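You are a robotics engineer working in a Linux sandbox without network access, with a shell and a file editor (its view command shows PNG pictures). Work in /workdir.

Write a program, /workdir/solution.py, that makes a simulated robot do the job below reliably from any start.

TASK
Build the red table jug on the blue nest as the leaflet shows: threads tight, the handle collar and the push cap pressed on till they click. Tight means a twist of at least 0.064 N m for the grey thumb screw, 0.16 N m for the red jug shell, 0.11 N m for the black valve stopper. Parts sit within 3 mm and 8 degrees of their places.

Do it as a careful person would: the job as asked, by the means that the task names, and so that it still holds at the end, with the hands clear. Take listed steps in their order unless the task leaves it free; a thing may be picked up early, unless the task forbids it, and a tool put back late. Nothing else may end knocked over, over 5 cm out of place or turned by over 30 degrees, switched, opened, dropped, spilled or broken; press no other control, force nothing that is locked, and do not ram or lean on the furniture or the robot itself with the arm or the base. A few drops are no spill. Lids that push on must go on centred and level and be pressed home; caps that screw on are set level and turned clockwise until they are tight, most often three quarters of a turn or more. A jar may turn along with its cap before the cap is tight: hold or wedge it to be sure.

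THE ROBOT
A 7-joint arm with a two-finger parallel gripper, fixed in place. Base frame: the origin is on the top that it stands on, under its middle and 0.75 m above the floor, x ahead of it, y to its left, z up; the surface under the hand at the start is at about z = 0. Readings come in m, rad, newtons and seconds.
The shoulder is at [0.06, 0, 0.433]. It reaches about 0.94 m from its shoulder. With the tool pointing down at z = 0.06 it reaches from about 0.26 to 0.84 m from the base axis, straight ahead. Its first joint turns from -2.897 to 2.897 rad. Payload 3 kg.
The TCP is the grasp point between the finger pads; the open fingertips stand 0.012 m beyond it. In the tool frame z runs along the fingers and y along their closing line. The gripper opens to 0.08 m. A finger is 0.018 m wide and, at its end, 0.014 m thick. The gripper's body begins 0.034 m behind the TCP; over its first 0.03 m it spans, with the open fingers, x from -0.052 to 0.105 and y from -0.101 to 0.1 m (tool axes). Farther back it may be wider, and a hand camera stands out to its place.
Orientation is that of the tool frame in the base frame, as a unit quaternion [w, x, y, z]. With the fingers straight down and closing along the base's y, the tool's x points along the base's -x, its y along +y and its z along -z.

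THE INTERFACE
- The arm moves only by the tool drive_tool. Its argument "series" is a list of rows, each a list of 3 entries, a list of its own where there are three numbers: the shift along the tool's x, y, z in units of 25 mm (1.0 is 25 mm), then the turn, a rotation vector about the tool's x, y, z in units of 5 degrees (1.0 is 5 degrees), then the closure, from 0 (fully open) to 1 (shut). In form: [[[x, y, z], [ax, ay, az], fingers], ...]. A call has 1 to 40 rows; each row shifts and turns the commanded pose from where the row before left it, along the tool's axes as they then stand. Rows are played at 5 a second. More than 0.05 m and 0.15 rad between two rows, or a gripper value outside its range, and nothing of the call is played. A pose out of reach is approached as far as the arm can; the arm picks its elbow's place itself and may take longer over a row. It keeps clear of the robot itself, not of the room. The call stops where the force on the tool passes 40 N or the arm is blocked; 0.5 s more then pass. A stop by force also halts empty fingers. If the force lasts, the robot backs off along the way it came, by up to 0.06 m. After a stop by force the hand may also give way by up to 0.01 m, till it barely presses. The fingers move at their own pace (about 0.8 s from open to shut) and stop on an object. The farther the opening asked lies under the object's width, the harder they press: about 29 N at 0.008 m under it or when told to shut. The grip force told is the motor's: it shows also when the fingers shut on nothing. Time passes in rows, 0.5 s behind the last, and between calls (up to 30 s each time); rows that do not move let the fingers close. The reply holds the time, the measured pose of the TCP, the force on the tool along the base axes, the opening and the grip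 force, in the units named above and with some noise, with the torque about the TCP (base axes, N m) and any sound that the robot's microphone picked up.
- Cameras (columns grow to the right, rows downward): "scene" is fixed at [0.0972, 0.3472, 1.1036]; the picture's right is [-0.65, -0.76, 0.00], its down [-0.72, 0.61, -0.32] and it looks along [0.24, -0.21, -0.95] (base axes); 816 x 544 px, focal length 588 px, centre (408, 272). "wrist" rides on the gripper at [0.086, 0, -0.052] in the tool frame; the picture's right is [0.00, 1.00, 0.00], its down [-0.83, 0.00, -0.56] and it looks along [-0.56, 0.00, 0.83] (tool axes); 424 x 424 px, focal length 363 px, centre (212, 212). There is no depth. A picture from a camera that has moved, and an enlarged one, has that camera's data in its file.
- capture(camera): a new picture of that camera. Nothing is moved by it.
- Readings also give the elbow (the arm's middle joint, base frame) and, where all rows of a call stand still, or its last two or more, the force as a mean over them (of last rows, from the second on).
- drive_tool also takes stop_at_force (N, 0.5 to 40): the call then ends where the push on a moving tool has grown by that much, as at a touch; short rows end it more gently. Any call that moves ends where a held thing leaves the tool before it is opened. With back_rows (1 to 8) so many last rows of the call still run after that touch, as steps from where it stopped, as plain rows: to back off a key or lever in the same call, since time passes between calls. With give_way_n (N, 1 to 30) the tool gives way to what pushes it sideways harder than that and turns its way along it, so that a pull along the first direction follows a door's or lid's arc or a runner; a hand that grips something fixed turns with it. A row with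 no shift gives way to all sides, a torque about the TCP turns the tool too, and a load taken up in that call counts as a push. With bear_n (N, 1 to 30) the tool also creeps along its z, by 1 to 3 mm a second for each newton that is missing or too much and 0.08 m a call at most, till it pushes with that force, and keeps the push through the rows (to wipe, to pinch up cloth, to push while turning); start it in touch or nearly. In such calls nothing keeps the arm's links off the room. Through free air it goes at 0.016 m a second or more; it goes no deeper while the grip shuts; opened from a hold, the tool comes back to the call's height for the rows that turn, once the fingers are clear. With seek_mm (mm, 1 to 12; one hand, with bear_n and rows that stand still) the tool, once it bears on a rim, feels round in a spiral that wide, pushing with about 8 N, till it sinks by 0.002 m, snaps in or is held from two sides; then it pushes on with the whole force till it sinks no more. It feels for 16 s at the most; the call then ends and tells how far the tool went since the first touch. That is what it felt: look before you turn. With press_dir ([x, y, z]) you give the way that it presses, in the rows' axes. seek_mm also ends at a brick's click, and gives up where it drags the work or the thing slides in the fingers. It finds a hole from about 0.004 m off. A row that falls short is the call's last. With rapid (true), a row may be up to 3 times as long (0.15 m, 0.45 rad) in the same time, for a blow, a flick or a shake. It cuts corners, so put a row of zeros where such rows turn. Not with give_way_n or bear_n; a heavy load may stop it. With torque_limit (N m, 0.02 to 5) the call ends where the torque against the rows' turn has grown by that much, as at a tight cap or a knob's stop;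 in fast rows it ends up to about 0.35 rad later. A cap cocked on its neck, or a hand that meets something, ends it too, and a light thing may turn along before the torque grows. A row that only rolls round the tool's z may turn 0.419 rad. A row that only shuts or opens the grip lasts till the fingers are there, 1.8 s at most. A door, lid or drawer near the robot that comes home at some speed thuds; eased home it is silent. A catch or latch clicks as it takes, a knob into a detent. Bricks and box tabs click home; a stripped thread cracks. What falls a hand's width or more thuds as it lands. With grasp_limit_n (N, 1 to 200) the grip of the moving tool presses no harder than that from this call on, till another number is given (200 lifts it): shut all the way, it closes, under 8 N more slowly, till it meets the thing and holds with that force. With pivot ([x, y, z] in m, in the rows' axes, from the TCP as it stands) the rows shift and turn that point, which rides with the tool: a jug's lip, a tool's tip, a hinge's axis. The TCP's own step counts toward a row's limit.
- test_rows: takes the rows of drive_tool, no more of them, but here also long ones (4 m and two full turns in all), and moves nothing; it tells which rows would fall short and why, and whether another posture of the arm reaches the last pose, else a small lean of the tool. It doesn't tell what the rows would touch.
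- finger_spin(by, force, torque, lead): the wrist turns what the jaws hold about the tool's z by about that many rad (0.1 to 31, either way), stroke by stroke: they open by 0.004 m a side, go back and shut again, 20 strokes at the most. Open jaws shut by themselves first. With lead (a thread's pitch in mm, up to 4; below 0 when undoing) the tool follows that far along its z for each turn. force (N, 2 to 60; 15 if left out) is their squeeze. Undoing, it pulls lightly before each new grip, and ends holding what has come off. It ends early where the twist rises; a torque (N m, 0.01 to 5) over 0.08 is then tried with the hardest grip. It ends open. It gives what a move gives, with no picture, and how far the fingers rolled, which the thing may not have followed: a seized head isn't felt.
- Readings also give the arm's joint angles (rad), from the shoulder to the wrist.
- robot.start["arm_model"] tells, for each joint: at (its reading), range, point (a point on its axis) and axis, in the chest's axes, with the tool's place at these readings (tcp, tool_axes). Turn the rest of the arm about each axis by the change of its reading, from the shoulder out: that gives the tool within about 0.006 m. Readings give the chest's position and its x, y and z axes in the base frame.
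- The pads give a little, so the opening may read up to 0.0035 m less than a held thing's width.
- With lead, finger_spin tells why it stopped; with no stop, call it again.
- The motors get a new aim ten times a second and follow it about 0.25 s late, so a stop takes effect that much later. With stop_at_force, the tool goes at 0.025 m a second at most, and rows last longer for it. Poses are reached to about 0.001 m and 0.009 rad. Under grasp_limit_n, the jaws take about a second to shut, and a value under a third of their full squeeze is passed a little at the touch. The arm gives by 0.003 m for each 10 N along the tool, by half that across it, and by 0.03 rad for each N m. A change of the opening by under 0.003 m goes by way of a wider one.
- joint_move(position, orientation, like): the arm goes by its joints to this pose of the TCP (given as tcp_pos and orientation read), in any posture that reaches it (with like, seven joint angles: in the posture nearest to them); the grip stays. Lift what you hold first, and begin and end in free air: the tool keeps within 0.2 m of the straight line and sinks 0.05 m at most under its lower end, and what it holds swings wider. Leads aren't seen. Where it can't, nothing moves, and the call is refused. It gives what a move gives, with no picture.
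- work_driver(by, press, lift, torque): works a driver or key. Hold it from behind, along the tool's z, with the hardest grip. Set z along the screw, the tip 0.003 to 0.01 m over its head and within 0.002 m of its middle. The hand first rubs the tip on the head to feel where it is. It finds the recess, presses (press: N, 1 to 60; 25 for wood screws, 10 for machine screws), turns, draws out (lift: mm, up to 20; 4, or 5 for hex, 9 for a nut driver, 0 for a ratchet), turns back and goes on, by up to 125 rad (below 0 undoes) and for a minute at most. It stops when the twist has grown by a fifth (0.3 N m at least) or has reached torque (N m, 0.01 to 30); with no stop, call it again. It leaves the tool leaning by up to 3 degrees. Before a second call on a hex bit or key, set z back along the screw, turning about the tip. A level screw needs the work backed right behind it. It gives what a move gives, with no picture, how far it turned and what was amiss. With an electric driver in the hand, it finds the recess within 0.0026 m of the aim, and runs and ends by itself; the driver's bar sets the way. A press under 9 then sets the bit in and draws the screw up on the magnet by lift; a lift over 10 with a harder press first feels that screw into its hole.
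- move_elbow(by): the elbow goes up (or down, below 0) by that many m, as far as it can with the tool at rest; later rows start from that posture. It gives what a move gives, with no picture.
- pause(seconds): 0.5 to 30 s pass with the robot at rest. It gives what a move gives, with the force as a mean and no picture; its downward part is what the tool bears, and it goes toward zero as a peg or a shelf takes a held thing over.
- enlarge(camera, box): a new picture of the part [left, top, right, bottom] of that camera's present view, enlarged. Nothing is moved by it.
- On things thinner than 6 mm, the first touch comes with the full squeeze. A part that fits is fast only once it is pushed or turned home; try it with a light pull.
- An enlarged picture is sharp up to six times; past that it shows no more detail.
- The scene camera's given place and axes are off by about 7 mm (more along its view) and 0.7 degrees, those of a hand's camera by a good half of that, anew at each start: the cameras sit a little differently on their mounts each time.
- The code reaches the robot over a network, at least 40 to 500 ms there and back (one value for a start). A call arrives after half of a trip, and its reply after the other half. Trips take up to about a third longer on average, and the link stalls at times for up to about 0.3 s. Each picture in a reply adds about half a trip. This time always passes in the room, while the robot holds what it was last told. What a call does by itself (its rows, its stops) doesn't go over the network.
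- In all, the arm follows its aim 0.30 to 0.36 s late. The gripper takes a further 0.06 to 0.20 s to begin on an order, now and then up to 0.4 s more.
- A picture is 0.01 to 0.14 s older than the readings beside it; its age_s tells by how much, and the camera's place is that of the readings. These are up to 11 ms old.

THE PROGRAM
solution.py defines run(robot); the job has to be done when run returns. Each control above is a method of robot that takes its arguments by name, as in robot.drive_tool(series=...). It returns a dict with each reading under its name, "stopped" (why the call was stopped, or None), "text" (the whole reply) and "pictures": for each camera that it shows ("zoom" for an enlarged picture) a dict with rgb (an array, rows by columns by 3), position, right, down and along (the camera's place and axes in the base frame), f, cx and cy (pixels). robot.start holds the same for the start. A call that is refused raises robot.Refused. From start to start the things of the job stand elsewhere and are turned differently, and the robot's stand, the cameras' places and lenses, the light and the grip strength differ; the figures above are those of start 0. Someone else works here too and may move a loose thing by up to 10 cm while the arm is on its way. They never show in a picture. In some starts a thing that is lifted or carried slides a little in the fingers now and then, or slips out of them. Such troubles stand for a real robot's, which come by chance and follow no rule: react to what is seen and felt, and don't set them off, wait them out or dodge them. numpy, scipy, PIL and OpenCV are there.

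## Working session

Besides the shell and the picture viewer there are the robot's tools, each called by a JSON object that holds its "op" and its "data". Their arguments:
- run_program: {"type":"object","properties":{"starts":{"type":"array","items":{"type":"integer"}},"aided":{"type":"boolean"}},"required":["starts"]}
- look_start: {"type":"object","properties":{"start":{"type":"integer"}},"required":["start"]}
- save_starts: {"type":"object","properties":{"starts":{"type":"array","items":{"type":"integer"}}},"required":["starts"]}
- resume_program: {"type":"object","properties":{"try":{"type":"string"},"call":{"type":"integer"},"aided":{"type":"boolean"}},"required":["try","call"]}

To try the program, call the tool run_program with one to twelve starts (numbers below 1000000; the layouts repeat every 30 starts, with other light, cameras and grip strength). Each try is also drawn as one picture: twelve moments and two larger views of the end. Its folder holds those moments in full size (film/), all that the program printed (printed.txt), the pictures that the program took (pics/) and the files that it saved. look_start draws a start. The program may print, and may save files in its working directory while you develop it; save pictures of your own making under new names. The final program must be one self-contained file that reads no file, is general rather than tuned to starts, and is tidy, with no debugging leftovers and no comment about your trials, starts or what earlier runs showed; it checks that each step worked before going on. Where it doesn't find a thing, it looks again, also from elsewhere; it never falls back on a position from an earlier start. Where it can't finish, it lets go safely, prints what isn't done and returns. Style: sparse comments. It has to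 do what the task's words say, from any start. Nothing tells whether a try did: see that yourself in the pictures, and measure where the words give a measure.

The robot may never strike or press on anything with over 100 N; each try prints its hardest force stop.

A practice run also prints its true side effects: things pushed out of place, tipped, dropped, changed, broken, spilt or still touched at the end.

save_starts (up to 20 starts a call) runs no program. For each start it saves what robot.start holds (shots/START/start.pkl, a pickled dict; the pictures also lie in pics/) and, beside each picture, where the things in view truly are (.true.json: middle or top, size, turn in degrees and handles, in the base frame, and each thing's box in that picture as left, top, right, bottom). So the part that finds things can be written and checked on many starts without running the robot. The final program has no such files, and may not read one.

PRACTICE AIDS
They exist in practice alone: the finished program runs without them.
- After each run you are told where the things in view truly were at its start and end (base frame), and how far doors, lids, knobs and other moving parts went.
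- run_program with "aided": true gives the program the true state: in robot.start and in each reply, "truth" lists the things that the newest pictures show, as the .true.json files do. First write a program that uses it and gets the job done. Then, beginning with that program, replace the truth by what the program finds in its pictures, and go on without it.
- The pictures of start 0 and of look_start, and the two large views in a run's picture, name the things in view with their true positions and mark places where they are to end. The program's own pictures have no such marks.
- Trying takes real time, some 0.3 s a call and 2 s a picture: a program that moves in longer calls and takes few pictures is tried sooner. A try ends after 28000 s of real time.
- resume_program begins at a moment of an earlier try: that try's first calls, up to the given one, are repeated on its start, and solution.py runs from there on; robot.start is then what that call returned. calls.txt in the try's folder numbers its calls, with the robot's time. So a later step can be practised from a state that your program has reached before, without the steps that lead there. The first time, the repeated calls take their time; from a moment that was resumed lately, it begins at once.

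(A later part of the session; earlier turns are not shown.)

View /workdir/view/m.png

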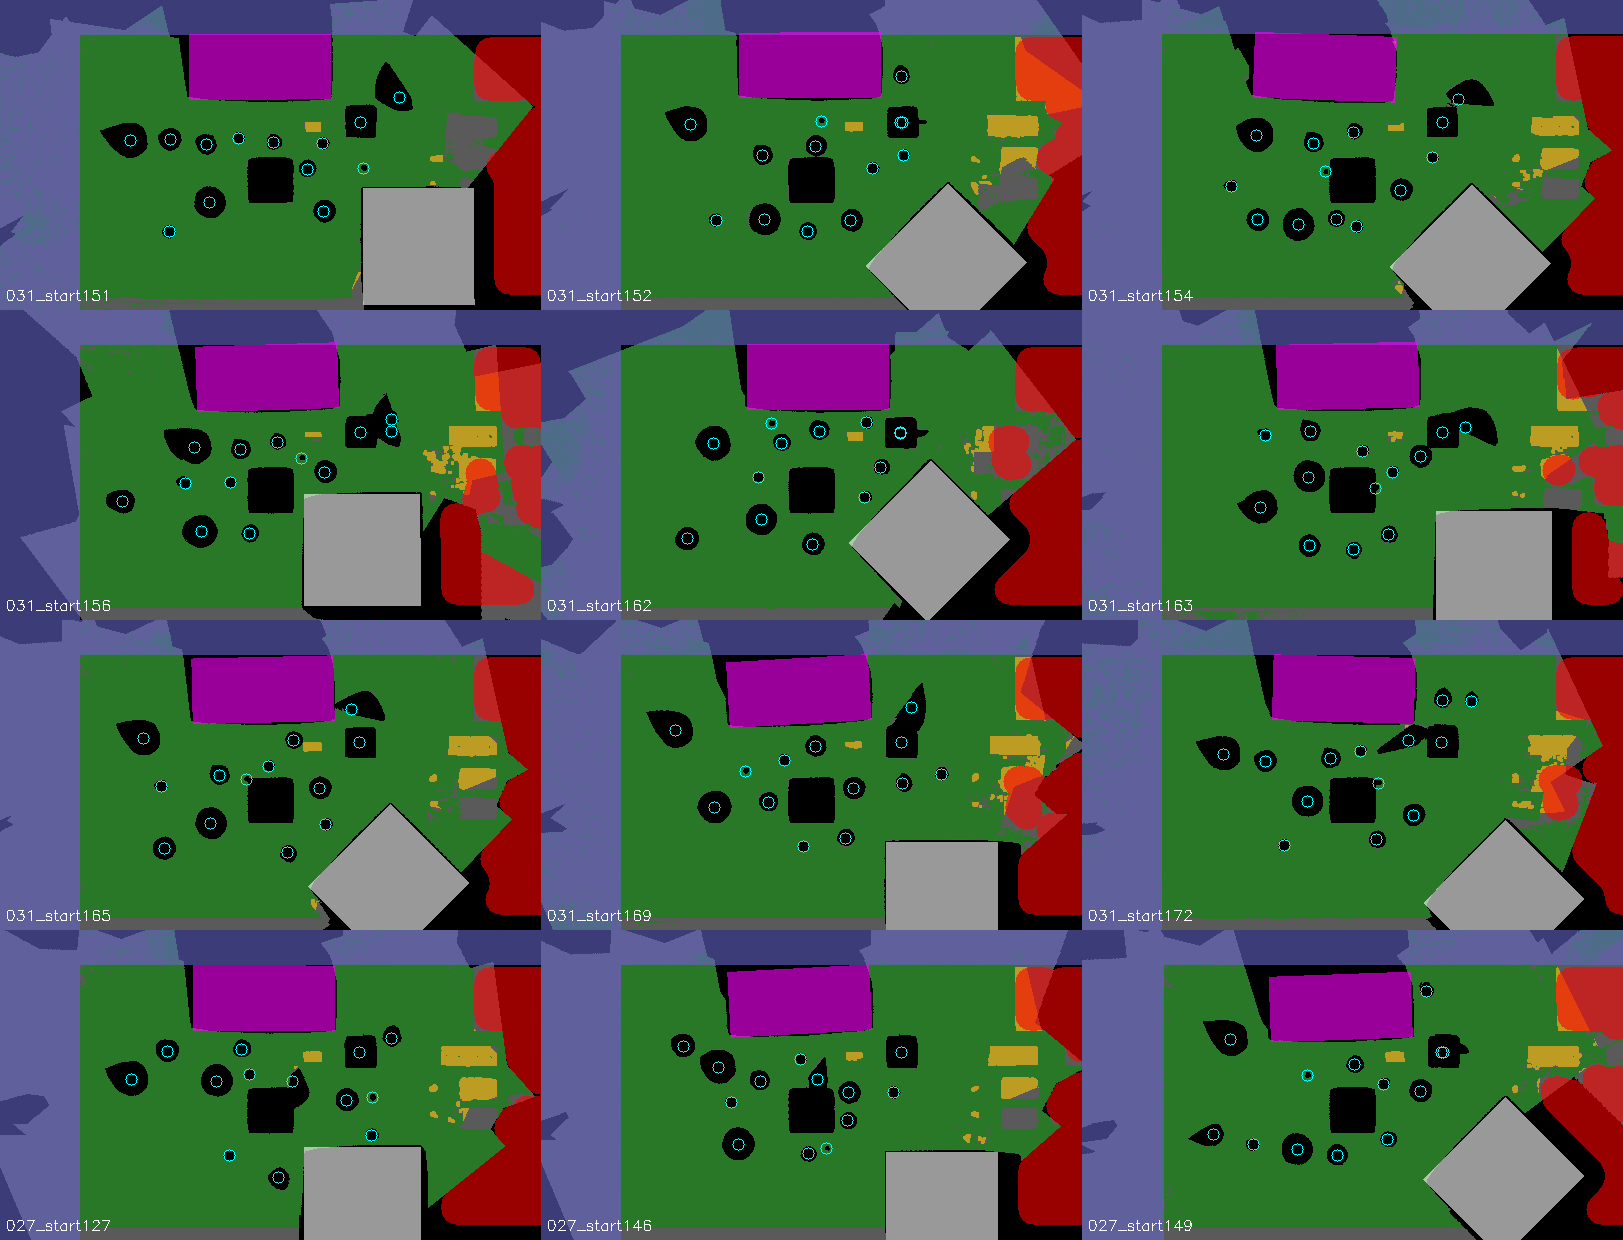

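```bash
cd /workdir; cat src/i_grasp.py src/j_hands.py
```

```text
# ---------------------------------------------------------------- choosing a hold

@dataclass
class Hold:
    """The tool's pose in a part's frame, the spot that is pinched, its width, the room left beside it,
    and how far the closing fingers sweep the part along to their middle."""
    tool: Pose
    spot: np.ndarray
    width: float
    gap: float = 6 * MM
    sweep: float = 0.0

    @property
    def opening(self):
        return min(self.width + 2 * (self.gap + abs(self.sweep)), 0.08)

    @property
    def stance(self):
        """The tool's pose before the fingers close."""
        return self.tool @ Pose([0, self.sweep, 0])

    @property
    def kind(self):
        """What the hold has in common with those turned about the part's axis."""
        return tuple(np.round([*self.tool.R[2], *(self.tool.inverse() @ self.spot), self.spot[2]], 4))


@dataclass
class Stroke:
    """A clockwise turn of the hand about the upright through a point, from a first pose."""
    axis: np.ndarray
    tool: Pose
    angle: float

    def step(self, angle):
        """The shift and the turn, in the tool's axes, that go on by an angle."""
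        step = self.tool.inverse() @ Pose(self.axis, yawed(-angle)) @ self.tool.shifted(-self.axis)
        return step.p, turn_of(step.R)

    def done(self, pose):
        return (heading(self.tool.R[:, 1]) - heading(pose.R[:, 1]) + 1) % TAU - 1


@cache
def pinch_table(part, fineness):
    """Every way to pinch the part: tool axes, TCP, spot, width, cost and sweep."""
    leans = rolls(np.arange(32 * fineness) * TAU / (32 * fineness), 1)
    turns = np.vstack([pointing(yaw) @ leans for yaw in np.arange(36 * fineness) * TAU / (36 * fineness)])
    rows = []
    for frame, width, depth, cost in part.pinches:
        for aside, beyond, extra in ((0, depth, 0), (5 * MM, 9 * MM, 0.25), (-5 * MM, 9 * MM, 0.25), (0, 8.9 * MM, 0.15)):
            for side in (0, -1, 1) if part in SQUAT else (0,):
                axes, each = frame.R @ turns, np.ones(len(turns))
                rows.append((axes, frame.p - axes @ [aside, 0, beyond], np.outer(each, frame.p), each * width,
                             each * (cost + extra + 1.2 * abs(side)), each * side * (0.04 - width / 2 - 4 * MM)))
    return joined(rows)


def slant_of(axes):
    return np.arccos(np.clip(-axes[..., 2, 2], -1, 1))


def crowding(clearance):
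    """The cost of passing things this closely."""
    return np.interp(clearance, np.array([1.5, 3, 6, 14]) * MM, (1.5, 0.7, 0.3, 0)) if clearance > 1.5 * MM else np.inf


class Planner:
    BACK, LIFT = 50 * MM, 22 * MM

    def __init__(self, mover):
        self.mover, self.room = mover, mover.room
        self.shunned, self.fineness = [], 1
        self.extremes = hand(0.06)[spatial.ConvexHull(hand(0.06)).vertices]

    def candidates(self, part, pose, end, steepest):
        """Holds that keep the palm clear and leave the hand no more slanted than that at the end, by rising cost."""
        axes, points, spots, widths, costs, sweeps = pinch_table(part, self.fineness)
        turns = pose.R @ axes
        slants, last, stances = slant_of(turns), slant_of(end.R @ axes), pose @ points + sweeps[:, None] * turns[..., 1]
        costs = costs + 0.6 * slants + 0.8 * last + 1.5 * np.abs(turns[:, 2, 1])
        for failed in self.shunned:
            costs += np.interp((turns * failed).sum((1, 2)), (2.3, 2.9), (0, 1.2))
        usable = np.flatnonzero((slants < 1.35) & (last < steepest) & ((sweeps == 0) | (pose.p[2] == 0 and pose.tilt < 0.01)))
        usable = usable[stances[usable, 2] + (turns[usable, 2] @ self.extremes.T).min(1) > self.room.floor + MM]
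        corners = self.extremes[self.extremes[:, 2] < -0.036]
        for batch in np.array_split(usable[np.argsort(costs[usable])], len(usable) // 300 + 1) if len(usable) else ():
            clearance = self.room.distance(stances[batch, None] + corners @ turns[batch].transpose(0, 2, 1), (part,), 2 * MM)
            for i in batch[clearance.min(1) > 1.5 * MM]:
                yield costs[i], Hold(Pose(points[i], axes[i]), spots[i], widths[i], 4 * MM, sweeps[i])

    def picks(self, part, pose, end, steepest, wanted):
        """The wanted holds that the hand can take, by rising cost."""
        waiting = []
        for i, (cost, hold) in zip(range(2000), self.candidates(part, pose, end, steepest)):
            while waiting and waiting[0][0] <= cost + 0.1:
                yield heapq.heappop(waiting)[::2]
            if wanted(hold) and self.mover.kinematics.roomy(pose @ hold.stance):
                holds = [hold] if hold.sweep else [replace(hold, gap=gap) for gap in (6 * MM, 3 * MM)]
                extra, hold = min((self.squeeze(part, pose, hold) for hold in holds), key=lambda pair: pair[0])
                joints = self.reach(pose @ hold.stance) if extra < np.inf else None
                if joints is not None:
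                    heapq.heappush(waiting, (cost + extra + self.mover.kinematics.strain(joints), i, hold))
        while waiting:
            yield heapq.heappop(waiting)[::2]

    def squeeze(self, part, pose, hold):
        """The cost of the narrows that the open hand passes on its way to the hold."""
        way = spread([hold.stance.backed(share * self.BACK) for share in (0, 0.3, 0.6, 1)], hand(hold.opening))
        if part.shape.distance(way[:3]).min() < 1.6 * MM:
            return np.inf, hold
        cost = 0.35 * (hold.gap < 4 * MM)
        if part is COLLAR and hold.width == part.width:
            # Let go, it sinks a little, and mustn't then hang on the fingers.
            cost += np.interp(SNAGS.distance(way[:3] + 4 * MM * UP).min(), (0, 4 * MM), (1.2, 0))
        way = np.r_[pose @ way, pose.raised(self.LIFT) @ way[:1]]
        return cost + crowding(self.room.distance(way, (part,)).min()), hold

    def reach(self, tool):
        """Joint angles for the pose from which the hand advances to this one."""
        joints = self.mover.posture(tool)
        return None if joints is None else self.mover.onward(tool.backed(self.BACK), joints)

    def landing(self, part, hold, targets, height):
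        """The cost of the best target for a part held so that comes down from a height, the target, and the joint angles above it."""
        mover, opened, options = self.mover, hand(hold.width + 7 * MM), [(np.inf, -1, None, None)]
        for i, target in enumerate(targets):
            tool = target @ hold.tool
            if all(mover.kinematics.roomy(tool.raised(rise)) for rise in np.linspace(0, max(height + 12 * MM, 35 * MM), 4)):
                way = spread([tool.raised(2.5 * MM), tool.raised(20 * MM), tool.backed(15 * MM), tool.backed(40 * MM)], opened)
                clearance = self.room.clearance(way, (part,))
                cost = crowding(clearance[0]) + crowding(clearance[1:].min())
                if part is COLLAR and self.room.distance(tool.raised(MM) @ fingers(hold.width - 2 * MM), (part,)).min() < 2 * MM:
                    continue
                joints = mover.posture(tool) if cost < min(options)[0] else None
                over = None if joints is None else mover.onward(tool.raised(height + 12 * MM), joints)
                if over is not None:
                    cost += mover.kinematics.strain(np.array([joints, over])).max() + 0.02 * np.abs(over - mover.arm.joints).sum()
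                    options.append((cost, i, target, over))
        cost, _, target, joints = min(options)
        return cost, target, joints

    def plan(self, part, pose, targets, steepest):
        """A hold that serves both to pick the part up and to set it down at one of the targets, or None."""
        height = part.entry + 4 * MM if targets[0].p[2] > 0.1 or part is SHELL else 16 * MM
        tries, patience = collections.Counter(), 2 if part.shape.round and len(targets) > 4 else 36
        least, chosen = np.inf, None

        def wanted(hold):
            return tries[hold.kind] < patience

        for cost, hold in self.picks(part, pose, targets[0], steepest, wanted):
            if cost + 0.5 > least or tries.total() > (120 if chosen is None else 40):
                break
            if wanted(hold):
                tries[hold.kind] += 1
                cost += self.landing(part, hold, targets, height)[0]
                if cost < least:
                    least, chosen = cost, hold
        return chosen

    def stroke(self, part):
        """The widest free stroke for screwing the part down, or None. The hand leans only if it must."""
        spot = self.room.pose(part) @ (UP * part.spot) * [1, 1, 0] + UP * (part.seat + part.spot)
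        jug, step = [thing for thing in STEPS if self.room.in_jug(thing)], 0.07
        outline, found = np.vstack([hand(part.width + 9 * MM), PALM + 7 * MM * UP]), Stroke(spot, None, 0.5)
        for lean in (0, 0.25, 0.4, 0.55):
            aside = 5 * MM * (lean > 0)
            depth = 12 * MM - (12 * MM - part.depth - (9 * MM - aside) * np.sin(lean)) / np.cos(lean)
            poses = [Pose(spot, pointing(heading(spot) + angle, lean)) @ Pose([aside, 0, -depth]) for angle in np.arange(3.15, -1.6, -step)]
            free = self.room.distance(spread(poses, outline), jug).min(1) > 7 * MM
            for i in np.flatnonzero(free):
                joints = self.mover.posture(poses[i])
                free[i] = joints is not None and abs(joints[2]) < 0.5 and self.mover.kinematics.roomy(poses[i].raised(0.035))
            for run, in ndimage.find_objects(ndimage.label(free)[0]):
                angle = min((run.stop - run.start - 3) * step, 4.3)
                if angle > found.angle:
                    found = Stroke(spot, poses[run.start], angle)
            if found.angle > 1.3:
                break
        return found if found.tool else None

    def poke(self, part):
        """The tool's pose with the fingertips on the middle of the part's top."""
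        top = self.room.pose(part) @ (UP * part.top)
        for lean, swing in itertools.product((0, 0.2, 0.35, 0.5), (0, 0.5, -0.5, 1, -1, 1.5, 2, 2.5)):
            tool = Pose(top, pointing(heading(top) + swing, lean)) @ Pose([7 * MM * (lean > 0), 0, -12 * MM])
            if (self.room.distance(tool @ hand(part.width), (part,)).min() > 5 * MM
                    and self.mover.posture(tool) is not None and self.mover.posture(tool.raised(0.03)) is not None):
                return tool
        raise NoWay(f"no room to press the {part.name}")
# ---------------------------------------------------------------- picking, placing, turning

def squared(views, pose, angles):
    """The foot's pose, turned by that angle at which the square over its socket lies best on the edges seen."""
    body, square = (Shape(solid) for solid in FOOT.shape.solids)
    places, scores = [pose @ Pose(R=yawed(angle)) for angle in angles], []
    for place in places:
        traces = [Trace(view, square, place, MM, screens=[(body, place)]) for view in views]
        support = sum(trace.support(np.zeros(len(trace.points)), 0.4 * MM) for trace in traces)
        scores.append(support / max(sum(len(trace.points) for trace in traces), 1))
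    return places[np.argmax(ndimage.gaussian_filter1d(scores, 1.5) + 0.05 * (angles == 0))]


class Hands:
    def __init__(self, eyes):
        self.eyes, self.mover, self.arm, self.room = eyes, eyes.mover, eyes.arm, eyes.mover.room
        self.planner = Planner(self.mover)
        self.part = self.hold = self.edges = self.down = self.mount = None
        self.screwed, self.last_try = 0.0, self.arm.pose.R

    def pick(self, part, hold):
        arm, self.last_try = self.arm, self.room.pose(part).R @ hold.tool.R
        pose = self.approach(part, hold)
        arm.grip()
        tool = pose.inverse() @ arm.pose
        tool.p += tool.R[:, 1] * (tool.R[:, 1] @ (hold.spot - tool.p))
        self.part, self.hold, self.screwed = part, replace(hold, tool=tool), 0.0
        del self.room.things[part]
        self.feel()
        self.take_note()
        self.mover.slide(arm.pose.raised(Planner.LIFT), step=0.012)
        self.review()

    def approach(self, part, hold):
        """Brings the open fingers round the part, looking twice on the way, since it may be moved meanwhile."""
        arm, views = self.arm, []
        pose = first = self.room.pose(part)
        arm.open_to(hold.opening)
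        self.mover.travel((pose @ hold.stance).backed(Planner.BACK), self.planner.reach(pose @ hold.stance))
        rise, loose = (0, 0) if first.p[2] == 0 else (0.7 * MM, 0.02)
        spin = 0.02 if part in (FOOT, COLLAR) or first.tilt > 0.1 else 0
        for play, back in ((4 * MM, 22 * MM), (1.5 * MM, 3 * MM)):
            views.append(self.eyes.shoot(pose @ part.shape.middle, max(3 * part.shape.span, 0.08)))
            pose, score = refit(views, part.shape, pose, [play, play, rise, loose, loose, spin], screens=self.room.near(pose.p, part))
            log('sight', part.name, (pose.p - first.p) / MM, pose.p / MM, score, 0.0)  #D
            if score < 0.34 or np.linalg.norm(pose.p - first.p) > 6 * MM:
                raise Gone(f"the {part.name} has moved")
            if arm.glide((pose @ hold.stance).backed(back), stop_at_force=7)["stopped"]:
                raise Gone(f"the hand met something at the {part.name}")
        arm.settle(pose @ hold.stance)
        if arm.pose.gap(pose @ hold.stance)[0] > 2.5 * MM:
            raise NoWay(f"the hand can't get to the {part.name}")
        return pose

    @property
    def holding(self):
        return self.part is not None and -5 * MM < self.arm.width - self.hold.width < 2.5 * MM

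    @property
    def carried(self):
        return self.arm.pose @ self.hold.tool.inverse()

    def feel(self):
        if not self.holding:
            raise Gone(f"the {self.part.name} isn't in the fingers")

    def seatings(self, view, shape, play, swings=(0,), down=UP):
        """Fits of the held part, from where it is thought to sit and swung from there about the closing line.
        Great changes count against a fit, most of all shifts across the way down."""
        frame = Pose(self.carried @ self.hold.spot, self.arm.pose.R)
        for swing in swings:
            guess = frame @ Pose(R=turn([0, swing, 0])) @ frame.inverse() @ self.carried
            found, score = refit([view], shape, guess, np.maximum(play, [0.4 * MM] * 3 + [0.002] * 3), frame)
            shift = found @ self.hold.spot - frame.p
            aside = max(np.linalg.norm(np.cross(shift, down)) - 2 * MM, 0)
            yield Find(score - 2 * np.linalg.norm(shift) - 50 * aside - 0.15 * found.gap(self.carried)[1], found)

    def reseat(self, pose):
        """Takes the pose for that of the held part, but keeps it midway between the fingers."""
        across = self.arm.pose.R[:, 1]
        aside = across @ (pose @ self.hold.spot - self.carried @ self.hold.spot)
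        self.hold.tool = pose.shifted(-aside * across).inverse() @ self.arm.pose
        self.mover.load = self.hold.tool.inverse() @ self.part.shape.skin

    def take_note(self):
        """Notes how the part sits and looks between the fingers."""
        view, shape = self.eyes.shoot(), self.part.shape
        self.down, self.mount = -self.arm.pose.R[2], self.arm.pose.inverse() @ view.camera
        find = best(self.seatings(view, shape, np.r_[2 * MM * (1 - np.abs(self.down)) * [1, 0, 1], 0, 0, 0]))
        log('grip', self.part.name, (find.pose.p - self.carried.p) / MM, find.score, self.arm.width / MM, 'at', self.carried.p / MM)  #D
        self.reseat(find.pose if find.score > 0.36 else self.carried)
        self.edges = as_seen(view, shape, self.carried) or shape

    def review(self):
        """Compares how the part sits between the fingers with how it sat. It may have sunk, swung or spun."""
        self.feel()
        part, view, tool = self.part, self.eyes.shoot(), self.arm.pose
        down, self.down, view.camera = unit(self.down - tool.R[2]), -tool.R[2], tool @ self.mount
        spin = 0.1 * np.abs(self.hold.tool.R[2]) * (part is COLLAR)
        play = np.r_[(2 + 8 * np.abs(down)) * MM * [1, 0, 1], spin + [0, 0.06, 0]]
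        for shape in (self.edges, part.shape):
            still = best(self.seatings(view, shape, np.zeros(6)))
            find = best(self.seatings(view, shape, play, np.arange(-3, 4) * 0.1, tool.R @ down))
            shift, angle = find.pose.gap(self.carried)
            log('held', part.name, (find.pose.p - self.carried.p) / MM, np.degrees(angle), find.score, still.score, self.arm.width / MM, 'at', self.carried.p / MM)  #D
            if find.score > max(0.38, still.score + 0.07) and shift + 0.03 * angle > 1.2 * MM:
                log('SLID', part.name, (find.pose.p - self.carried.p) / MM, np.degrees(angle))  #D
                self.reseat(find.pose)
            if max(find.score, still.score) > 0.46:
                break
        if part is FOOT:
            self.reseat(squared([view], self.carried, np.radians(np.arange(-12, 13) * 1.5)))

    def bring(self, targets, height):
        """Carries the part to this height over the best of the targets, and returns that one."""
        _, target, joints = self.planner.landing(self.part, self.hold, targets, height)
        if target is None:
            raise NoWay(f"no room to set the {self.part.name} down")
        self.mover.travel((target @ self.hold.tool).raised(height + 12 * MM), joints)
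        self.review()
        self.hover(target, height)
        return target

    def hover(self, target, height):
        self.arm.settle((target @ self.hold.tool).raised(height))
        self.feel()

    def lower(self, height, step=1.2 * MM, force=4):
        """Goes down till the part is at this height or touches something; tells whether it touched."""
        stopped = self.arm.glide(self.arm.pose.raised(height - self.carried.p[2]), step=step, stop_at_force=force)["stopped"]
        self.feel()
        return bool(stopped)

    def bear(self, force, rows=None, **options):
        """Pushes down, during the rows or else for a moment."""
        reply = self.arm.drive(rows or [self.arm.row()] * 6, bear_n=force, press_dir=(-self.arm.pose.R[2]).tolist(), **options)
        if not rows: log('bear', force, self.arm.pose.p / MM, self.arm.force)  #D
        return reply

    def release(self):
        arm, part = self.arm, self.part
        self.room.put(part, self.carried)
        arm.open_to(self.hold.opening if part is COLLAR else self.hold.width + 7 * MM)
        self.part, self.mover.load = None, np.zeros((0, 3))
        self.mover.slide(arm.pose.backed(35 * MM), step=0.015)

    def let_go(self):
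        """Opens the fingers and draws back, whatever state they are in."""
        arm = self.arm
        if arm.closure == 1:
            arm.open_to(min(arm.width + 10 * MM, 0.08))
        self.part, self.mover.load = None, np.zeros((0, 3))
        back = arm.pose.backed(40 * MM)
        if self.room.clearance(back @ hand(arm.width)) >= min(self.room.clearance(arm.pose @ hand(arm.width)), 5 * MM):
            arm.glide(back, step=0.015)

    def press(self, part):
        """Presses on the part's top with the fingertips till it clicks."""
        arm, tool = self.arm, self.planner.poke(part)
        arm.open_to(max(part.width - 25 * MM, 0))
        self.mover.travel(tool.raised(25 * MM))
        arm.settle(tool.raised(6 * MM))
        arm.glide(tool.raised(-6 * MM), step=1.2 * MM, stop_at_force=4)
        for force in (10, 18, 28):
            if not arm.latched:
                self.bear(force)
        self.mover.slide(arm.pose.raised(30 * MM))

    def torque(self, point, readings):
        """The mean torque about a point."""
        arm = self.arm
        return np.mean([arm.rest()["torque"] + np.cross(arm.pose.p - point, arm.force) for _ in range(readings)], 0)

    def twist(self, axis, readings):
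        return self.torque(axis, readings)[2]

    def lead(self, rim):
        """The way to move a part that has landed on one side of a rim at this height, or None if the torque doesn't tell."""
        side = np.cross(UP, self.torque(np.r_[self.carried.p[:2], rim], 3))
        log('lead', side / max(self.arm.force[2], 0.1) / MM, self.arm.force)  #D
        if np.linalg.norm(side) < 0.035 or self.arm.force[2] < 1.5:
            return None
        return unit(-side if self.part in PLUGS else side)

    def screw(self, part, stroke):
        """Turns the part clockwise, stroke by stroke, till it is tight."""
        arm, (_, aim, pitch, length) = self.arm, THREADS[part]
        opening = part.width + 9 * MM
        arm.open_to(opening)
        self.mover.travel(stroke.tool.raised(35 * MM))
        zero, snug, limit = self.twist(stroke.axis, 5), False, max(self.screwed, length) + 1.2 * TAU
        while self.screwed < limit:
            grip = stroke.tool.raised(max(length - self.screwed, 0) * pitch / TAU + MM)
            if arm.glide(grip, stop_at_force=7)["stopped"]:
                raise Trouble(f"the fingers met something at the {part.name}")
            arm.settle(grip)
            arm.grip()
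            if abs(arm.width - part.width) > 4 * MM:
                raise Gone(f"the {part.name} isn't in the fingers")
            if not snug:
                rows, angle = [arm.row()] * 2, 0.0
                while angle < stroke.angle:
                    step = np.interp(self.screwed + angle - length, (-1.2, -0.8, 0.9, 1.5), (0.14, 0.035, 0.035, 0.07))
                    rows.append(arm.row(*stroke.step(step)))
                    angle += step
                snug = bool(self.bear(4, rows, torque_limit=max(0.55 * aim, 0.09))["stopped"])
                log('stroke', self.screwed, stroke.done(arm.pose), stroke.angle, arm.pose.p / MM, arm.force, arm.reply['torque'], snug)  #D
            tight, snug = self.tighten(part, stroke, zero) if snug else (False, False)
            angle = stroke.done(arm.pose)
            self.screwed += angle
            arm.open_to(opening)
            if tight:
                return self.mover.slide(arm.pose.raised(35 * MM), step=0.015)
            self.mover.slide(arm.pose.raised(grip.p[2] + 2 * MM - arm.pose.p[2]))
            count = int(np.ceil(abs(angle) / (0.35 if stroke.tool.tilt > 3.1 else 0.14))) or 1
            arm.drive([arm.row(*stroke.step(-angle / count))] * count)
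            self.mover.check()
        raise Trouble(f"the {part.name} doesn't get tight")

    def tighten(self, part, stroke, zero):
        """Goes on in small steps, measuring the twist; tells whether the part is tight, and whether it is still snug."""
        arm, (asked, aim, _, _), twists = self.arm, THREADS[part], [0.0]
        while stroke.done(arm.pose) < stroke.angle + 0.12:
            arm.drive([arm.row(*stroke.step(0.012 if twists[-1] > 0.04 else 0.02))])
            twists.append(self.twist(stroke.axis, 2) - zero)
            if twists[-1] > aim:
                twists[-1] = 0.4 * twists[-1] + 0.6 * (self.twist(stroke.axis, 3) - zero)
            tight = twists[-1] > aim or (len(twists) > 12 and min(twists[-12:]) > 1.2 * asked) or "pop" in arm.sounds
            if tight or (len(twists) > 12 and max(twists[-6:]) < 0.05):
                log('tight' if tight else 'slack', self.screwed + stroke.done(arm.pose), np.array(twists), zero)  #D
                return tight, False
        log('steps', np.array(twists))  #D
        return False, True
```

```bash
cd /workdir; cat src/d_parts.py | cut -c1-200 | sed -n 1,78p
```

```text
# ---------------------------------------------------------------- the jug and the bench (mm)

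class Thing:
    """mark: the height of a section that shows its colour from all sides."""

    def __init__(self, name, colour, mark, *solids):
        self.name, self.colour, self.mark, self.shape = name, colour, mark * MM, Shape(*solids)


class Part(Thing):
    """seat: the height of its foot in the jug. entry: how far it slides in.
    band: the height and width at which it is pinched, and how far that spot lies beyond the TCP."""

    def __init__(self, name, colour, seat, entry, band, *solids):
        super().__init__(name, colour, band[0], *solids)
        self.seat, self.entry = seat * MM, entry * MM
        self.spot, self.width, self.depth = np.array(band) * MM
        self.pinches = [(Pose(UP * self.spot), self.width, self.depth, 0.0)]
        self.top = solids[0].top


FOOT = Part("jug foot", "black", 12, 6, (18, 31, 6),
            Lathe((0, 0), (42.5, 0), (44.3, 2.1), (45.5, 10.5), (45.9, 16.6), (43.2, 17.5), (43.2, 24.9), (42, 26.6), (39.9, 26.6),
                  (39.9, 6.7), (38, 4.7), (15.8, 4.7), (15.8, 22.2), (10.7, 22.2), (10.7, 11.3), (0, 11.3), plain=(5, 11, 14)),
            Block((-17.1, -17.1, 0), (17.1, 17.1, 10.3)))
SCREW = Part("thumb screw", "grey", 25.3, 11, (17, 31, 8),
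             Lathe((0, 0), (9.1, 0), (9.1, 9.4), (16.1, 9.4), (15.8, 19.2), (15.1, 20.5), (5, 20.5), (5, 23.8), (4, 25.3), (0, 25.3),
                   plain=(4,)))
CUSHION = Part("cushion", "brown", 45.5, 5, (12, 57, 5),
               Lathe((5.4, 0.8), (27.3, 0), (28.6, 1.6), (28.6, 19.1), (26.1, 19.1), (26.1, 7), (5.4, 7), plain=(5,)))
LINER = Part("glass liner", "steel", 51.8, 14, (104, 37, 3),
             Lathe((0, 0), (25, 0), (27.3, 10.5), (34.8, 33.3), (35.1, 50), (34.6, 70), (28.5, 83.2), (18.6, 92), (18.5, 112.2),
                   (14.5, 112.2), (14.5, 80), (0, 80), plain=(10,)))
GASKET = Part("neck gasket", "white", 156.2, 8.5, (6, 44, 8.5),
              Lathe((18.7, 1), (22.1, 0), (22.1, 10), (21, 11.2), (14.4, 11.2), (14.4, 8.2), (18.7, 8.2)))
SHELL = Part("jug shell", "red", 28, 138, (134, 51, 3),
             Lathe((44.5, 0), (46.4, 0.6), (48.7, 24), (48.6, 50.5), (45.5, 80.7), (40, 103.8), (31.1, 121.6), (25.6, 121.6),
                   (25.6, 142.6), (14.5, 142.6), (14.5, 138), (23, 138), (23, 119), (38, 100), (44.5, 50), plain=(10,)))
RING = Part("trim ring", "yellow", 149.3, 21, (4.5, 59, 9), Lathe((26.3, 0), (29.5, 0), (29.5, 9.2), (26.3, 9.2)))
STRAINER = Part("tea strainer", "steel", 135.2, 36, (41, 36.4, 8),
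                Lathe((0, 0), (12.8, 0), (13.1, 35.8), (18, 35.8), (18.1, 45.5), (16.9, 45.5), (16.9, 37.5), (12.5, 37.5),
                      (12.2, 2.2), (0, 2.2)))
HANDLE = Rod((-28, 0, 22.7, 5.7), (-45, 0, 29.5, 5.7), (-67, 0, 19, 5.7), (-76, 0, -6.4, 5.7), (-76, 0, -42, 5.7),
             (-71, 0, -68.5, 5.7))
SPOUT = (Rod((29, 7, 30, 5.5), (49.4, 2.5, 34.8, 1.7)), Rod((29, -7, 30, 5.5), (49.4, -2.5, 34.8, 1.7)),
         Rod((29, 0, 26.5, 5.5), (47, 0, 32.5, 1.7)))
COLLAR = Part("handle collar", "black", 158, 22, (23, 59, 3),
              Lathe((27, 0), (29.5, 0), (29.5, 34.8), (18.8, 34.8), (18.8, 14.6), (27, 14.6), plain=(5,)), HANDLE, *SPOUT)
SNAGS = Shape(HANDLE, *SPOUT)
STOPPER = Part("valve stopper", "black", 182.4, 10, (18, 48.4, 7),
               Lathe((4.6, 0), (16.8, 0.4), (16.8, 11.3), (24.4, 11.3), (24.1, 22.5), (10, 22.8), (9.7, 28.6), (7.7, 28.6),
                     (7.4, 22.4), (4.6, 22.4)))
PIN = Part("valve pin", "yellow", 187.3, 24, (26.5, 14, 8),
           Lathe((0, 0), (3, 0), (3.9, 1.3), (3.9, 18.5), (7, 18.5), (7, 29.6), (6.1, 30.6), (0, 30.6)))
CAP = Part("push cap", "red", 205.7, 12, (11, 28.8, 6),
           Lathe((0, 0), (13.2, 0), (14.5, 0.8), (14.5, 15.1), (13.1, 17.2), (0, 17.8), plain=(3,)))

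# Each part in the leaflet's order, with the part that it is centred on.
STEPS = {FOOT: None, SCREW: FOOT, CUSHION: SCREW, LINER: CUSHION, GASKET: LINER, SHELL: FOOT, RING: SHELL,
         STRAINER: SHELL, COLLAR: SHELL, STOPPER: COLLAR, PIN: STOPPER, CAP: PIN}
# How far above its seat a part rests before it is screwed down or clicked on.
PROUD = {SCREW: 3.8 * MM, SHELL: 4.7 * MM, STOPPER: 2.8 * MM, COLLAR: 2 * MM, CAP: 5 * MM}
# The twist asked for, the twist aimed at (N m), the pitch and the thread's length in radians.
THREADS = {SCREW: (0.064, 0.13, 1.5 * MM, 12.4), SHELL: (0.16, 0.25, 3 * MM, 9.2), STOPPER: (0.11, 0.16, 2.5 * MM, 5.8)}
CLICKS = (COLLAR, CAP)
# Parts that go into an opening; the others go over something.
PLUGS = (SCREW, LINER, STRAINER, STOPPER, PIN)
# Parts that slide on the mat without tipping over.
SQUAT = (CUSHION, GASKET, RING, STOPPER, CAP)

RING.pinches += [(Pose(UP * height * MM), RING.width, RING.depth, 0.2) for height in (5.6, 6.6)]
COLLAR.pinches += [(Pose(UP * height * MM), COLLAR.width, 0, 0.1) for height in (5, 9, 12)]
COLLAR.pinches += [(Pose((a + b) / 2, turn([0, np.arctan2(*(a - b)[::2]), 0])), 11.4 * MM, 3 * MM, 0.9)
                   for a, b in zip(HANDLE.knots[1:], HANDLE.knots[2:])]

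BOLTS = np.array([(x, y, 16.1) for x in (-53, 53) for y in (-53, 53)]) * MM
NEST = Shape(Block((-65, -65, 0), (65, 65, 11.8), 2), Block((-11, -11, 0), (11, 11, 17.8)),
             Marks(*[circle(4.85 * MM, z, 18, (x, y)) for x, y, z in BOLTS]))
```

```bash
cd /workdir; for r in 151 165 152 154 156 162 163 169 172; do echo "== $r"; awk '/===== valve pin/{f=1} /===== push cap/{f=0} f' runs/031_start$r/log.txt | grep -E "move|grip|touch|inspect|TROUBLE|SLID" | cut -c1-150 | awk 'NR<=7 || /inspect|TROUBLE/' | head -10; done
```

```text
== 151
2002 #1369 move valve pin insert slant 0.39 0.39 spot [ 0.   0.  26.5] 6.00 0.00
2021 #1382 grip valve pin [ 0.21 -0.19 -0.02] -0.00 0.57 0.56 12.80 at [ 142.54 -193.4    -0.  ]
2039 #1394 touch [0. 0. 0.] 16.52 [ 1.13 -0.13 16.52] [-1.45  0.13  3.48]
2054 #1405 touch [-0.45 -0.78  0.  ] 2.85 [ 0.09 -0.92  2.85] [-0.29  0.55  3.41]
2066 #1415 touch [-1.55 -1.89  0.  ] 3.10 [-1.51 -0.78  3.1 ] [1.6  0.55 3.59]
2078 #1425 touch [-2.68 -1.22  0.  ] 3.18 [-1.94 -0.38  3.18] [1.45 0.34 3.43]
2087 #1432 touch [-4.   -0.59  0.  ] 3.35 [-3.12  0.11  3.35] [1.48 0.11 3.28]
2293 #1603 TROUBLE Trouble the valve pin doesn't go in
== 165
1367 #798 move valve pin insert slant 0.39 0.39 spot [ 0.   0.  26.5] 6.00 0.00
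1395 #811 grip valve pin [0.01 0.16 0.05] -0.00 0.70 0.73 12.70 at [503.94 120.44   0.  ]
1413 #820 touch [0. 0. 0.] 2.95 [ 0.31 -0.26  2.95] [-0.62 -0.21  3.38]
1427 #831 touch [-0.23 -0.87  0.  ] 3.11 [-0.37 -0.69  3.11] [0.42 0.   3.54]
1441 #841 touch [-1.63 -1.78  0.  ] 3.33 [-1.03 -2.07  3.33] [0.77 1.52 3.55]
1454 #851 touch [-3.69 -2.93  0.  ] 3.52 [-2.37 -1.3   3.52] [1.2  0.57 3.  ]
1464 #858 touch [-0.87 -0.23  0.  ] 2.83 [-0.23  1.13  2.83] [-0.43 -1.29  3.31]
1721 #1046 inspect valve pin [407.06 116.86 187.04] top [407.74 117.23 217.63] 1.45 -105.20 [0.71]
== 152
1896 #1076 move valve pin insert slant 0.00 0.00 spot [ 0.   0.  26.5] 6.00 0.00
1922 #1089 grip valve pin [0.06 0.46 0.  ] -0.00 0.53 0.55 12.60 at [547.25   5.12   0.01]
1948 #1102 touch [0. 0. 0.] 0.41 [0.35 1.01 0.41] [-0.67 -0.92  3.74]
1959 #1110 inspect valve pin [442.71 153.42 187.74] top [442.52 153.29 218.34] 0.43 -105.05 [0.57]
1970 #1116 inspect valve pin [443.01 153.66 188.2 ] top [442.4  153.23 218.79] 1.40 -105.04 [0.61]
== 154
1152 #752 move valve pin insert slant 0.39 0.39 spot [ 0.   0.  26.5] 6.00 0.00
1180 #765 grip valve pin [-0.79  0.08  0.04] -0.00 0.64 0.62 12.90 at [483.34 152.02   0.  ]
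1182 #767 TROUBLE NoWay no room to set the valve pin down
1198 #779 move valve pin insert slant 0.00 0.00 spot [ 0.   0.  26.5] 6.00 0.00
1218 #792 grip valve pin [0.14 0.32 0.  ] -0.00 0.71 0.70 12.40 at [394.4  335.26   0.  ]
1238 #804 touch [0. 0. 0.] 0.10 [-0.28  0.01  0.1 ] [-0.85 -0.39  3.46]
1248 #812 inspect valve pin [406.   116.3  187.69] top [406.22 116.07 218.29] 0.59 -164.93 [0.74]
== 156
1143 #799 move valve pin insert slant 0.00 0.00 spot [ 0.   0.  26.5] 6.00 0.00
1171 #812 grip valve pin [0.37 0.06 0.  ] -0.00 0.71 0.72 12.60 at [253.76 225.61   0.  ]
1196 #830 touch [0. 0. 0.] 0.00 [-0.26 -0.71  0.  ] [0.16 1.08 3.96]
1207 #838 inspect valve pin [155.58 319.74 187.4 ] top [155.93 319.86 218.  ] 0.69 29.75 [0.86]
== 162
1200 #846 move valve pin insert slant 0.00 0.00 spot [ 0.   0.  26.5] 6.00 0.00
1218 #859 grip valve pin [0.14 0.11 0.  ] -0.00 0.73 0.75 12.80 at [560.61 126.65   0.  ]
1235 #869 touch [0. 0. 0.] 0.10 [0.42 0.16 0.1 ] [-0.95 -0.78  4.19]
1244 #877 inspect valve pin [336.54 186.44 187.54] top [336.49 186.71 218.14] 0.52 -105.25 [0.81]
== 163
1728 #1093 move valve pin insert slant 0.59 0.59 spot [ 0.   0.  26.5] 6.00 0.00
1754 #1106 grip valve pin [-0.48  0.56  0.06] -0.00 0.58 0.57 12.70 at [215.12 399.03  -0.  ]
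1756 #1108 TROUBLE NoWay no room to set the valve pin down
1780 #1121 move valve pin insert slant 0.00 0.00 spot [ 0.   0.  26.5] 6.00 0.00
1798 #1134 grip valve pin [-0.14 -0.07  0.  ] -0.00 0.61 0.66 12.40 at [ -4.77 515.62  -0.  ]
1819 #1147 touch [0. 0. 0.] 0.60 [-0.42 -0.11  0.6 ] [-0.27 -0.66  3.5 ]
1829 #1155 inspect valve pin [205.59 468.76 187.68] top [205.12 469.43 218.27] 1.53 29.69 [0.65]
1837 #1161 inspect valve pin [203.92 469.66 187.75] top [205.26 469.63 218.32] 2.52 29.71 [0.69]
== 169
1675 #1007 move valve pin insert slant 0.00 0.00 spot [ 0.   0.  26.5] 6.00 0.00
1699 #1020 grip valve pin [0.21 0.39 0.  ] -0.00 0.79 0.79 12.80 at [ 566.14 -343.91   -0.  ]
1719 #1030 touch [0. 0. 0.] -0.00 [ 0.36 -0.11 -0.  ] [-0.82  0.6   3.58]
1730 #1038 inspect valve pin [ 370.18 -253.79  188.6 ] top [ 370.45 -254.31  219.2 ] 1.09 -179.81 [0.72]
== 172
1207 #857 move valve pin insert slant 0.20 0.20 spot [ 0.   0.  26.5] 6.00 0.00
1231 #870 grip valve pin [-0.   -0.41  0.  ] 0.00 0.53 0.52 13.10 at [493.73  61.08   0.  ]
1255 #886 touch [0. 0. 0.] 1.20 [0.25 0.84 1.2 ] [-0.56 -1.56  3.95]
1265 #894 inspect valve pin [511.17 153.23 188.16] top [511.53 153.4  218.76] 0.75 -44.87 [0.70]
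```

```bash
cd /workdir; sed -n 1,257p src/a_core.py
```

```text
"""Builds the table jug on its nest, following the leaflet."""
import collections
import contextlib
import heapq
import itertools
import re
from dataclasses import dataclass, replace
from functools import cache, cached_property

import cv2
import numpy as np
from scipy import ndimage, optimize, spatial
from scipy.spatial.transform import Rotation

MM = 0.001
UP = np.array([0.0, 0.0, 1.0])
TAU = 2 * np.pi


LOG = [print]  #D
def log(*a): LOG[0](*a)  #D
class Trouble(Exception):
    """A step didn't work."""


class NoWay(Trouble):
    """There is no room for a move."""


class Gone(Trouble):
    """A part isn't where it was."""


class Lost(Trouble):
    """A part is nowhere to be seen."""


# ---------------------------------------------------------------- geometry

def turn(vector):
    return cv2.Rodrigues(np.asarray(vector, float))[0]


def turn_of(matrix):
    return Rotation.from_matrix(matrix).as_rotvec()


def yawed(angle):
    return turn(UP * angle)


def unit(v):
    return v / np.maximum(np.linalg.norm(v, axis=-1, keepdims=True), 1e-12)


def wrap(angle, period=TAU):
    return (angle + period / 2) % period - period / 2


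def heading(v):
    return np.arctan2(v[1], v[0])


def spoke(angle):
    return np.stack([np.cos(angle), np.sin(angle), np.zeros_like(angle)], -1)


def pointing(yaw, lean=0.0):
    """Tool axes: fingers down, the camera looking toward yaw, leant about the closing line."""
    return yawed(yaw) @ np.diag([-1.0, 1.0, -1.0]) @ turn([0, lean, 0])


class Pose:
    def __init__(self, p=(0, 0, 0), R=None):
        self.p = np.array(p, float)
        self.R = np.eye(3) if R is None else np.array(R, float)

    def __matmul__(self, other):
        if isinstance(other, Pose):
            return Pose(self.p + self.R @ other.p, self.R @ other.R)
        return np.asarray(other, float) @ self.R.T + self.p

    def inverse(self):
        return Pose(-self.R.T @ self.p, self.R.T)

    def shifted(self, by):
        return Pose(self.p + by, self.R)

    def raised(self, by):
        return self.shifted(UP * by)

    def backed(self, by):
        return self.shifted(-self.R[:, 2] * by)

    def toward(self, other, share):
        return Pose(self.p + share * (other.p - self.p), self.R @ turn(share * turn_of(self.R.T @ other.R)))

    def gap(self, other):
        return np.linalg.norm(self.p - other.p), np.linalg.norm(turn_of(self.R.T @ other.R))

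    @property
    def tilt(self):
        return np.arccos(np.clip(self.R[2, 2], -1, 1))


def turned(pose, count):
    """The pose at so many headings."""
    return [Pose(pose.p, yawed(k * TAU / count) @ pose.R) for k in range(count)]


# ---------------------------------------------------------------- the arm

CAMERA_LEAN = np.arctan2(0.5617, 0.8273)
MOUNT = Pose([0.0863, 0, -0.0525], turn([0, -CAMERA_LEAN, 0]) @ turn([0, 0, np.pi / 2]))


def rolls(angles, axis):
    return Rotation.from_rotvec(np.outer(angles, np.eye(3)[axis])).as_matrix()


class Kinematics:
    def __init__(self, start):
        model, chest = start["arm_model"], np.array(start["chest position"])
        self.low, self.high = np.array(model["range"]).T
        self.points, self.axes = np.array(model["point"]) + chest, unit(np.array(model["axis"]))
        self.tool = Pose(np.array(model["tcp"]) + chest, np.array(model["tool_axes"]).T)
        self.tool, self.points, self.axes = self.forward(-np.array(model["at"]))
        self.shoulder = self.points[0]
        self.twists = (0.002 * np.sinh(np.linspace(-7.3, 7.3, 141)) + [[0], [np.pi]]).ravel()

    def forward(self, q):
        """The tool's pose, and a point and the axis of each joint."""
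        R, p = np.eye(3), np.zeros(3)
        points, axes = np.empty((7, 3)), np.empty((7, 3))
        for i, (point, axis) in enumerate(zip(self.points, self.axes)):
            points[i], axes[i] = R @ point + p, R @ axis
            R = R @ turn(axis * q[i])
            p = points[i] - R @ point
        return Pose(p, R) @ self.tool, points, axes

    def roomy(self, goal, slack=0.1):
        """Whether the elbow keeps this far from its stop, whichever way the wrist is swung."""
        upper, fore = self.points[3] - self.shoulder, self.points[5] - self.points[3]
        shoulder, wrist = goal.inverse() @ self.shoulder, self.points[5] - self.tool.p
        nearest = np.hypot(np.hypot(*shoulder[:2]) - wrist[0], shoulder[2] - wrist[2])
        return nearest > np.linalg.norm(upper + turn([0, self.high[3] - slack, 0]) @ fore)

    def postures(self, goal):
        """Joint angles that reach the goal, for angles of the last joint round those that keep the arm in one plane."""
        upper, fore = self.points[3] - self.shoulder, self.points[5] - self.points[3]
        twists = (self.twists - heading(goal.inverse() @ self.shoulder) - self.low[6]) % TAU + self.low[6]
        hand = goal.R @ rolls(-twists, 2)
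        reach = goal.p + hand @ (self.points[5] - self.tool.p) - self.shoulder
        cosine = ((reach ** 2).sum(1) - upper @ upper - fore @ fore) / (2 * np.linalg.norm(upper) * np.linalg.norm(fore))
        bend = np.arccos(np.clip(cosine, -1, 1)) + np.arctan2(*upper[::2]) - np.arctan2(*fore[::2])
        elbow = rolls(bend, 1)
        span, line, hinge = unit(upper + elbow @ fore), unit(reach), hand[:, :, 1]
        across, lean = np.cross([0, 1, 0], span), (line * hinge).sum(1)
        first = hinge - lean[:, None] * line
        swivel = -(elbow[:, :, 2] * span).sum(1) * lean / ((elbow[:, :, 2] * across).sum(1) * np.linalg.norm(first, axis=1) + 1e-9)
        found = []
        for side in (-1, 1):
            out = unit(swivel[:, None] * first + side * np.sqrt(np.maximum(1 - swivel ** 2, 0))[:, None] * np.cross(line, first))
            arm = np.stack([out, np.cross(line, out), line], -1) @ np.stack([across, np.cross(span, across), span], 1)
            wrist = (arm @ elbow).transpose(0, 2, 1) @ hand
            for sign in (-1, 1):
                found.append(np.stack([np.arctan2(sign * arm[:, 1, 2], sign * arm[:, 0, 2]), sign * np.arccos(np.clip(arm[:, 2, 2], -1, 1)),
                                       np.arctan2(sign * arm[:, 2, 1], -sign * arm[:, 2, 0]), bend,
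                                       np.arctan2(-wrist[:, 0, 1], wrist[:, 1, 1]),
                                       np.arctan2(-wrist[:, 2, 0], wrist[:, 2, 2]), twists], 1))
        q = np.array(found)[:, (cosine < 0.985) & (np.abs(swivel) < 1)].reshape(-1, 7)
        # With the upper arm upright, the first joint can do the third one's turning.
        even = np.abs(q[:, 1] * np.sin(q[:, 2])) < 0.006
        q[even, :3] = np.c_[q[:, 0] + q[:, 2], q[:, 1] * np.cos(q[:, 2]), np.zeros(len(q))][even]
        return q

    def strain(self, q):
        """How awkward a posture is. A flipped wrist, or an elbow that swings out behind, won't do."""
        slack = np.minimum(q - self.low, self.high - q)
        return (q[..., 2] ** 2 + 0.1 * q[..., 4] ** 2 + (np.maximum(0.3 - slack, 0) ** 2).sum(-1) * 6
                + np.where((slack.min(-1) < 0.07) | (np.abs(q[..., 4]) > 2) | (q[..., 1] < -0.82), np.inf, 0))

    def solve(self, goal, near=0.0, pull=0.0):
        """The easiest joint angles for the goal, drawn toward those given, or None."""
        options = self.postures(goal) if self.roomy(goal) else np.zeros((0, 7))
        strains = self.strain(options)
        if (strains < 1.3).any():
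            return options[np.argmin(np.where(strains < 1.3, strains + pull * ((options - near) ** 2).sum(1), np.inf))]
        return None


class Arm:
    def __init__(self, robot):
        self.robot = robot
        self.kinematics = Kinematics(robot.start)
        self.bias = np.zeros(3)
        self.closure = 0.0
        self.sounds = []
        self.note(robot.start)

    def note(self, reply):
        w, x, y, z = reply["orientation"]
        self.reply = reply
        self.pose = Pose(np.array(reply["tcp_pos"]) - self.bias, Rotation.from_quat([x, y, z, w]).as_matrix())
        self.joints = np.array(reply["joint angles"])
        self.width = reply["grip_width"]
        self.force = np.array(reply.get("mean force", reply["wrist_force"]))
        self.sounds += re.findall(r"\w+", str(reply.get("heard") or ""))
        return reply

    @property
    def latched(self):
        """Whether something has been heard to click on, and not to come off since."""
        return [sound for sound in ["pop", *self.sounds] if sound in ("snap", "click", "pop")][-1] != "pop"

    def drive(self, rows, **options):
        for first in range(0, len(rows), 40):
            reply = self.note(self.robot.drive_tool(series=rows[first:first + 40], **options))
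            if reply["stopped"]:
                break
        return reply

    def row(self, shift=(0, 0, 0), spin=(0, 0, 0)):
        return [(np.array(shift) / 0.025).tolist(), (np.degrees(spin) / 5).tolist(), self.closure]

    def rows(self, start, goal, step):
        length, angle = start.gap(goal)
        count = max(1, int(np.ceil(max(length / step, angle / min(0.14, 6 * step)))))
        spin = turn_of(start.R.T @ goal.R) / count
        return [self.row(start.toward(goal, i / count).R.T @ (goal.p - start.p) / count, spin) for i in range(count)]

    def glide(self, *goals, step=0.03, **options):
        legs = zip((self.pose,) + goals, goals)
        return self.drive([row for start, goal in legs for row in self.rows(start, goal, step)], **options)

    def settle(self, goal, within=0.4 * MM):
        for _ in range(4):
            length, angle = self.pose.gap(goal)
            if length < within and angle < 0.006:
                break
            self.glide(goal)

    def jump(self, goal, joints):
        x, y, z, w = Rotation.from_matrix(goal.R).as_quat().tolist()
        return self.note(self.robot.joint_move(position=(goal.p + self.bias).tolist(), orientation=[w, x, y, z],
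                                               like=joints.tolist()))

    def open_to(self, width):
        self.closure = float(np.clip(1 - width / 0.08, 0, 1))
        return self.drive([self.row()])

    def grip(self, force=200):
        self.closure = 1.0
        return self.drive([self.row()] * 2, grasp_limit_n=force)

    def rest(self, seconds=0.5):
        return self.note(self.robot.pause(seconds=seconds))
```

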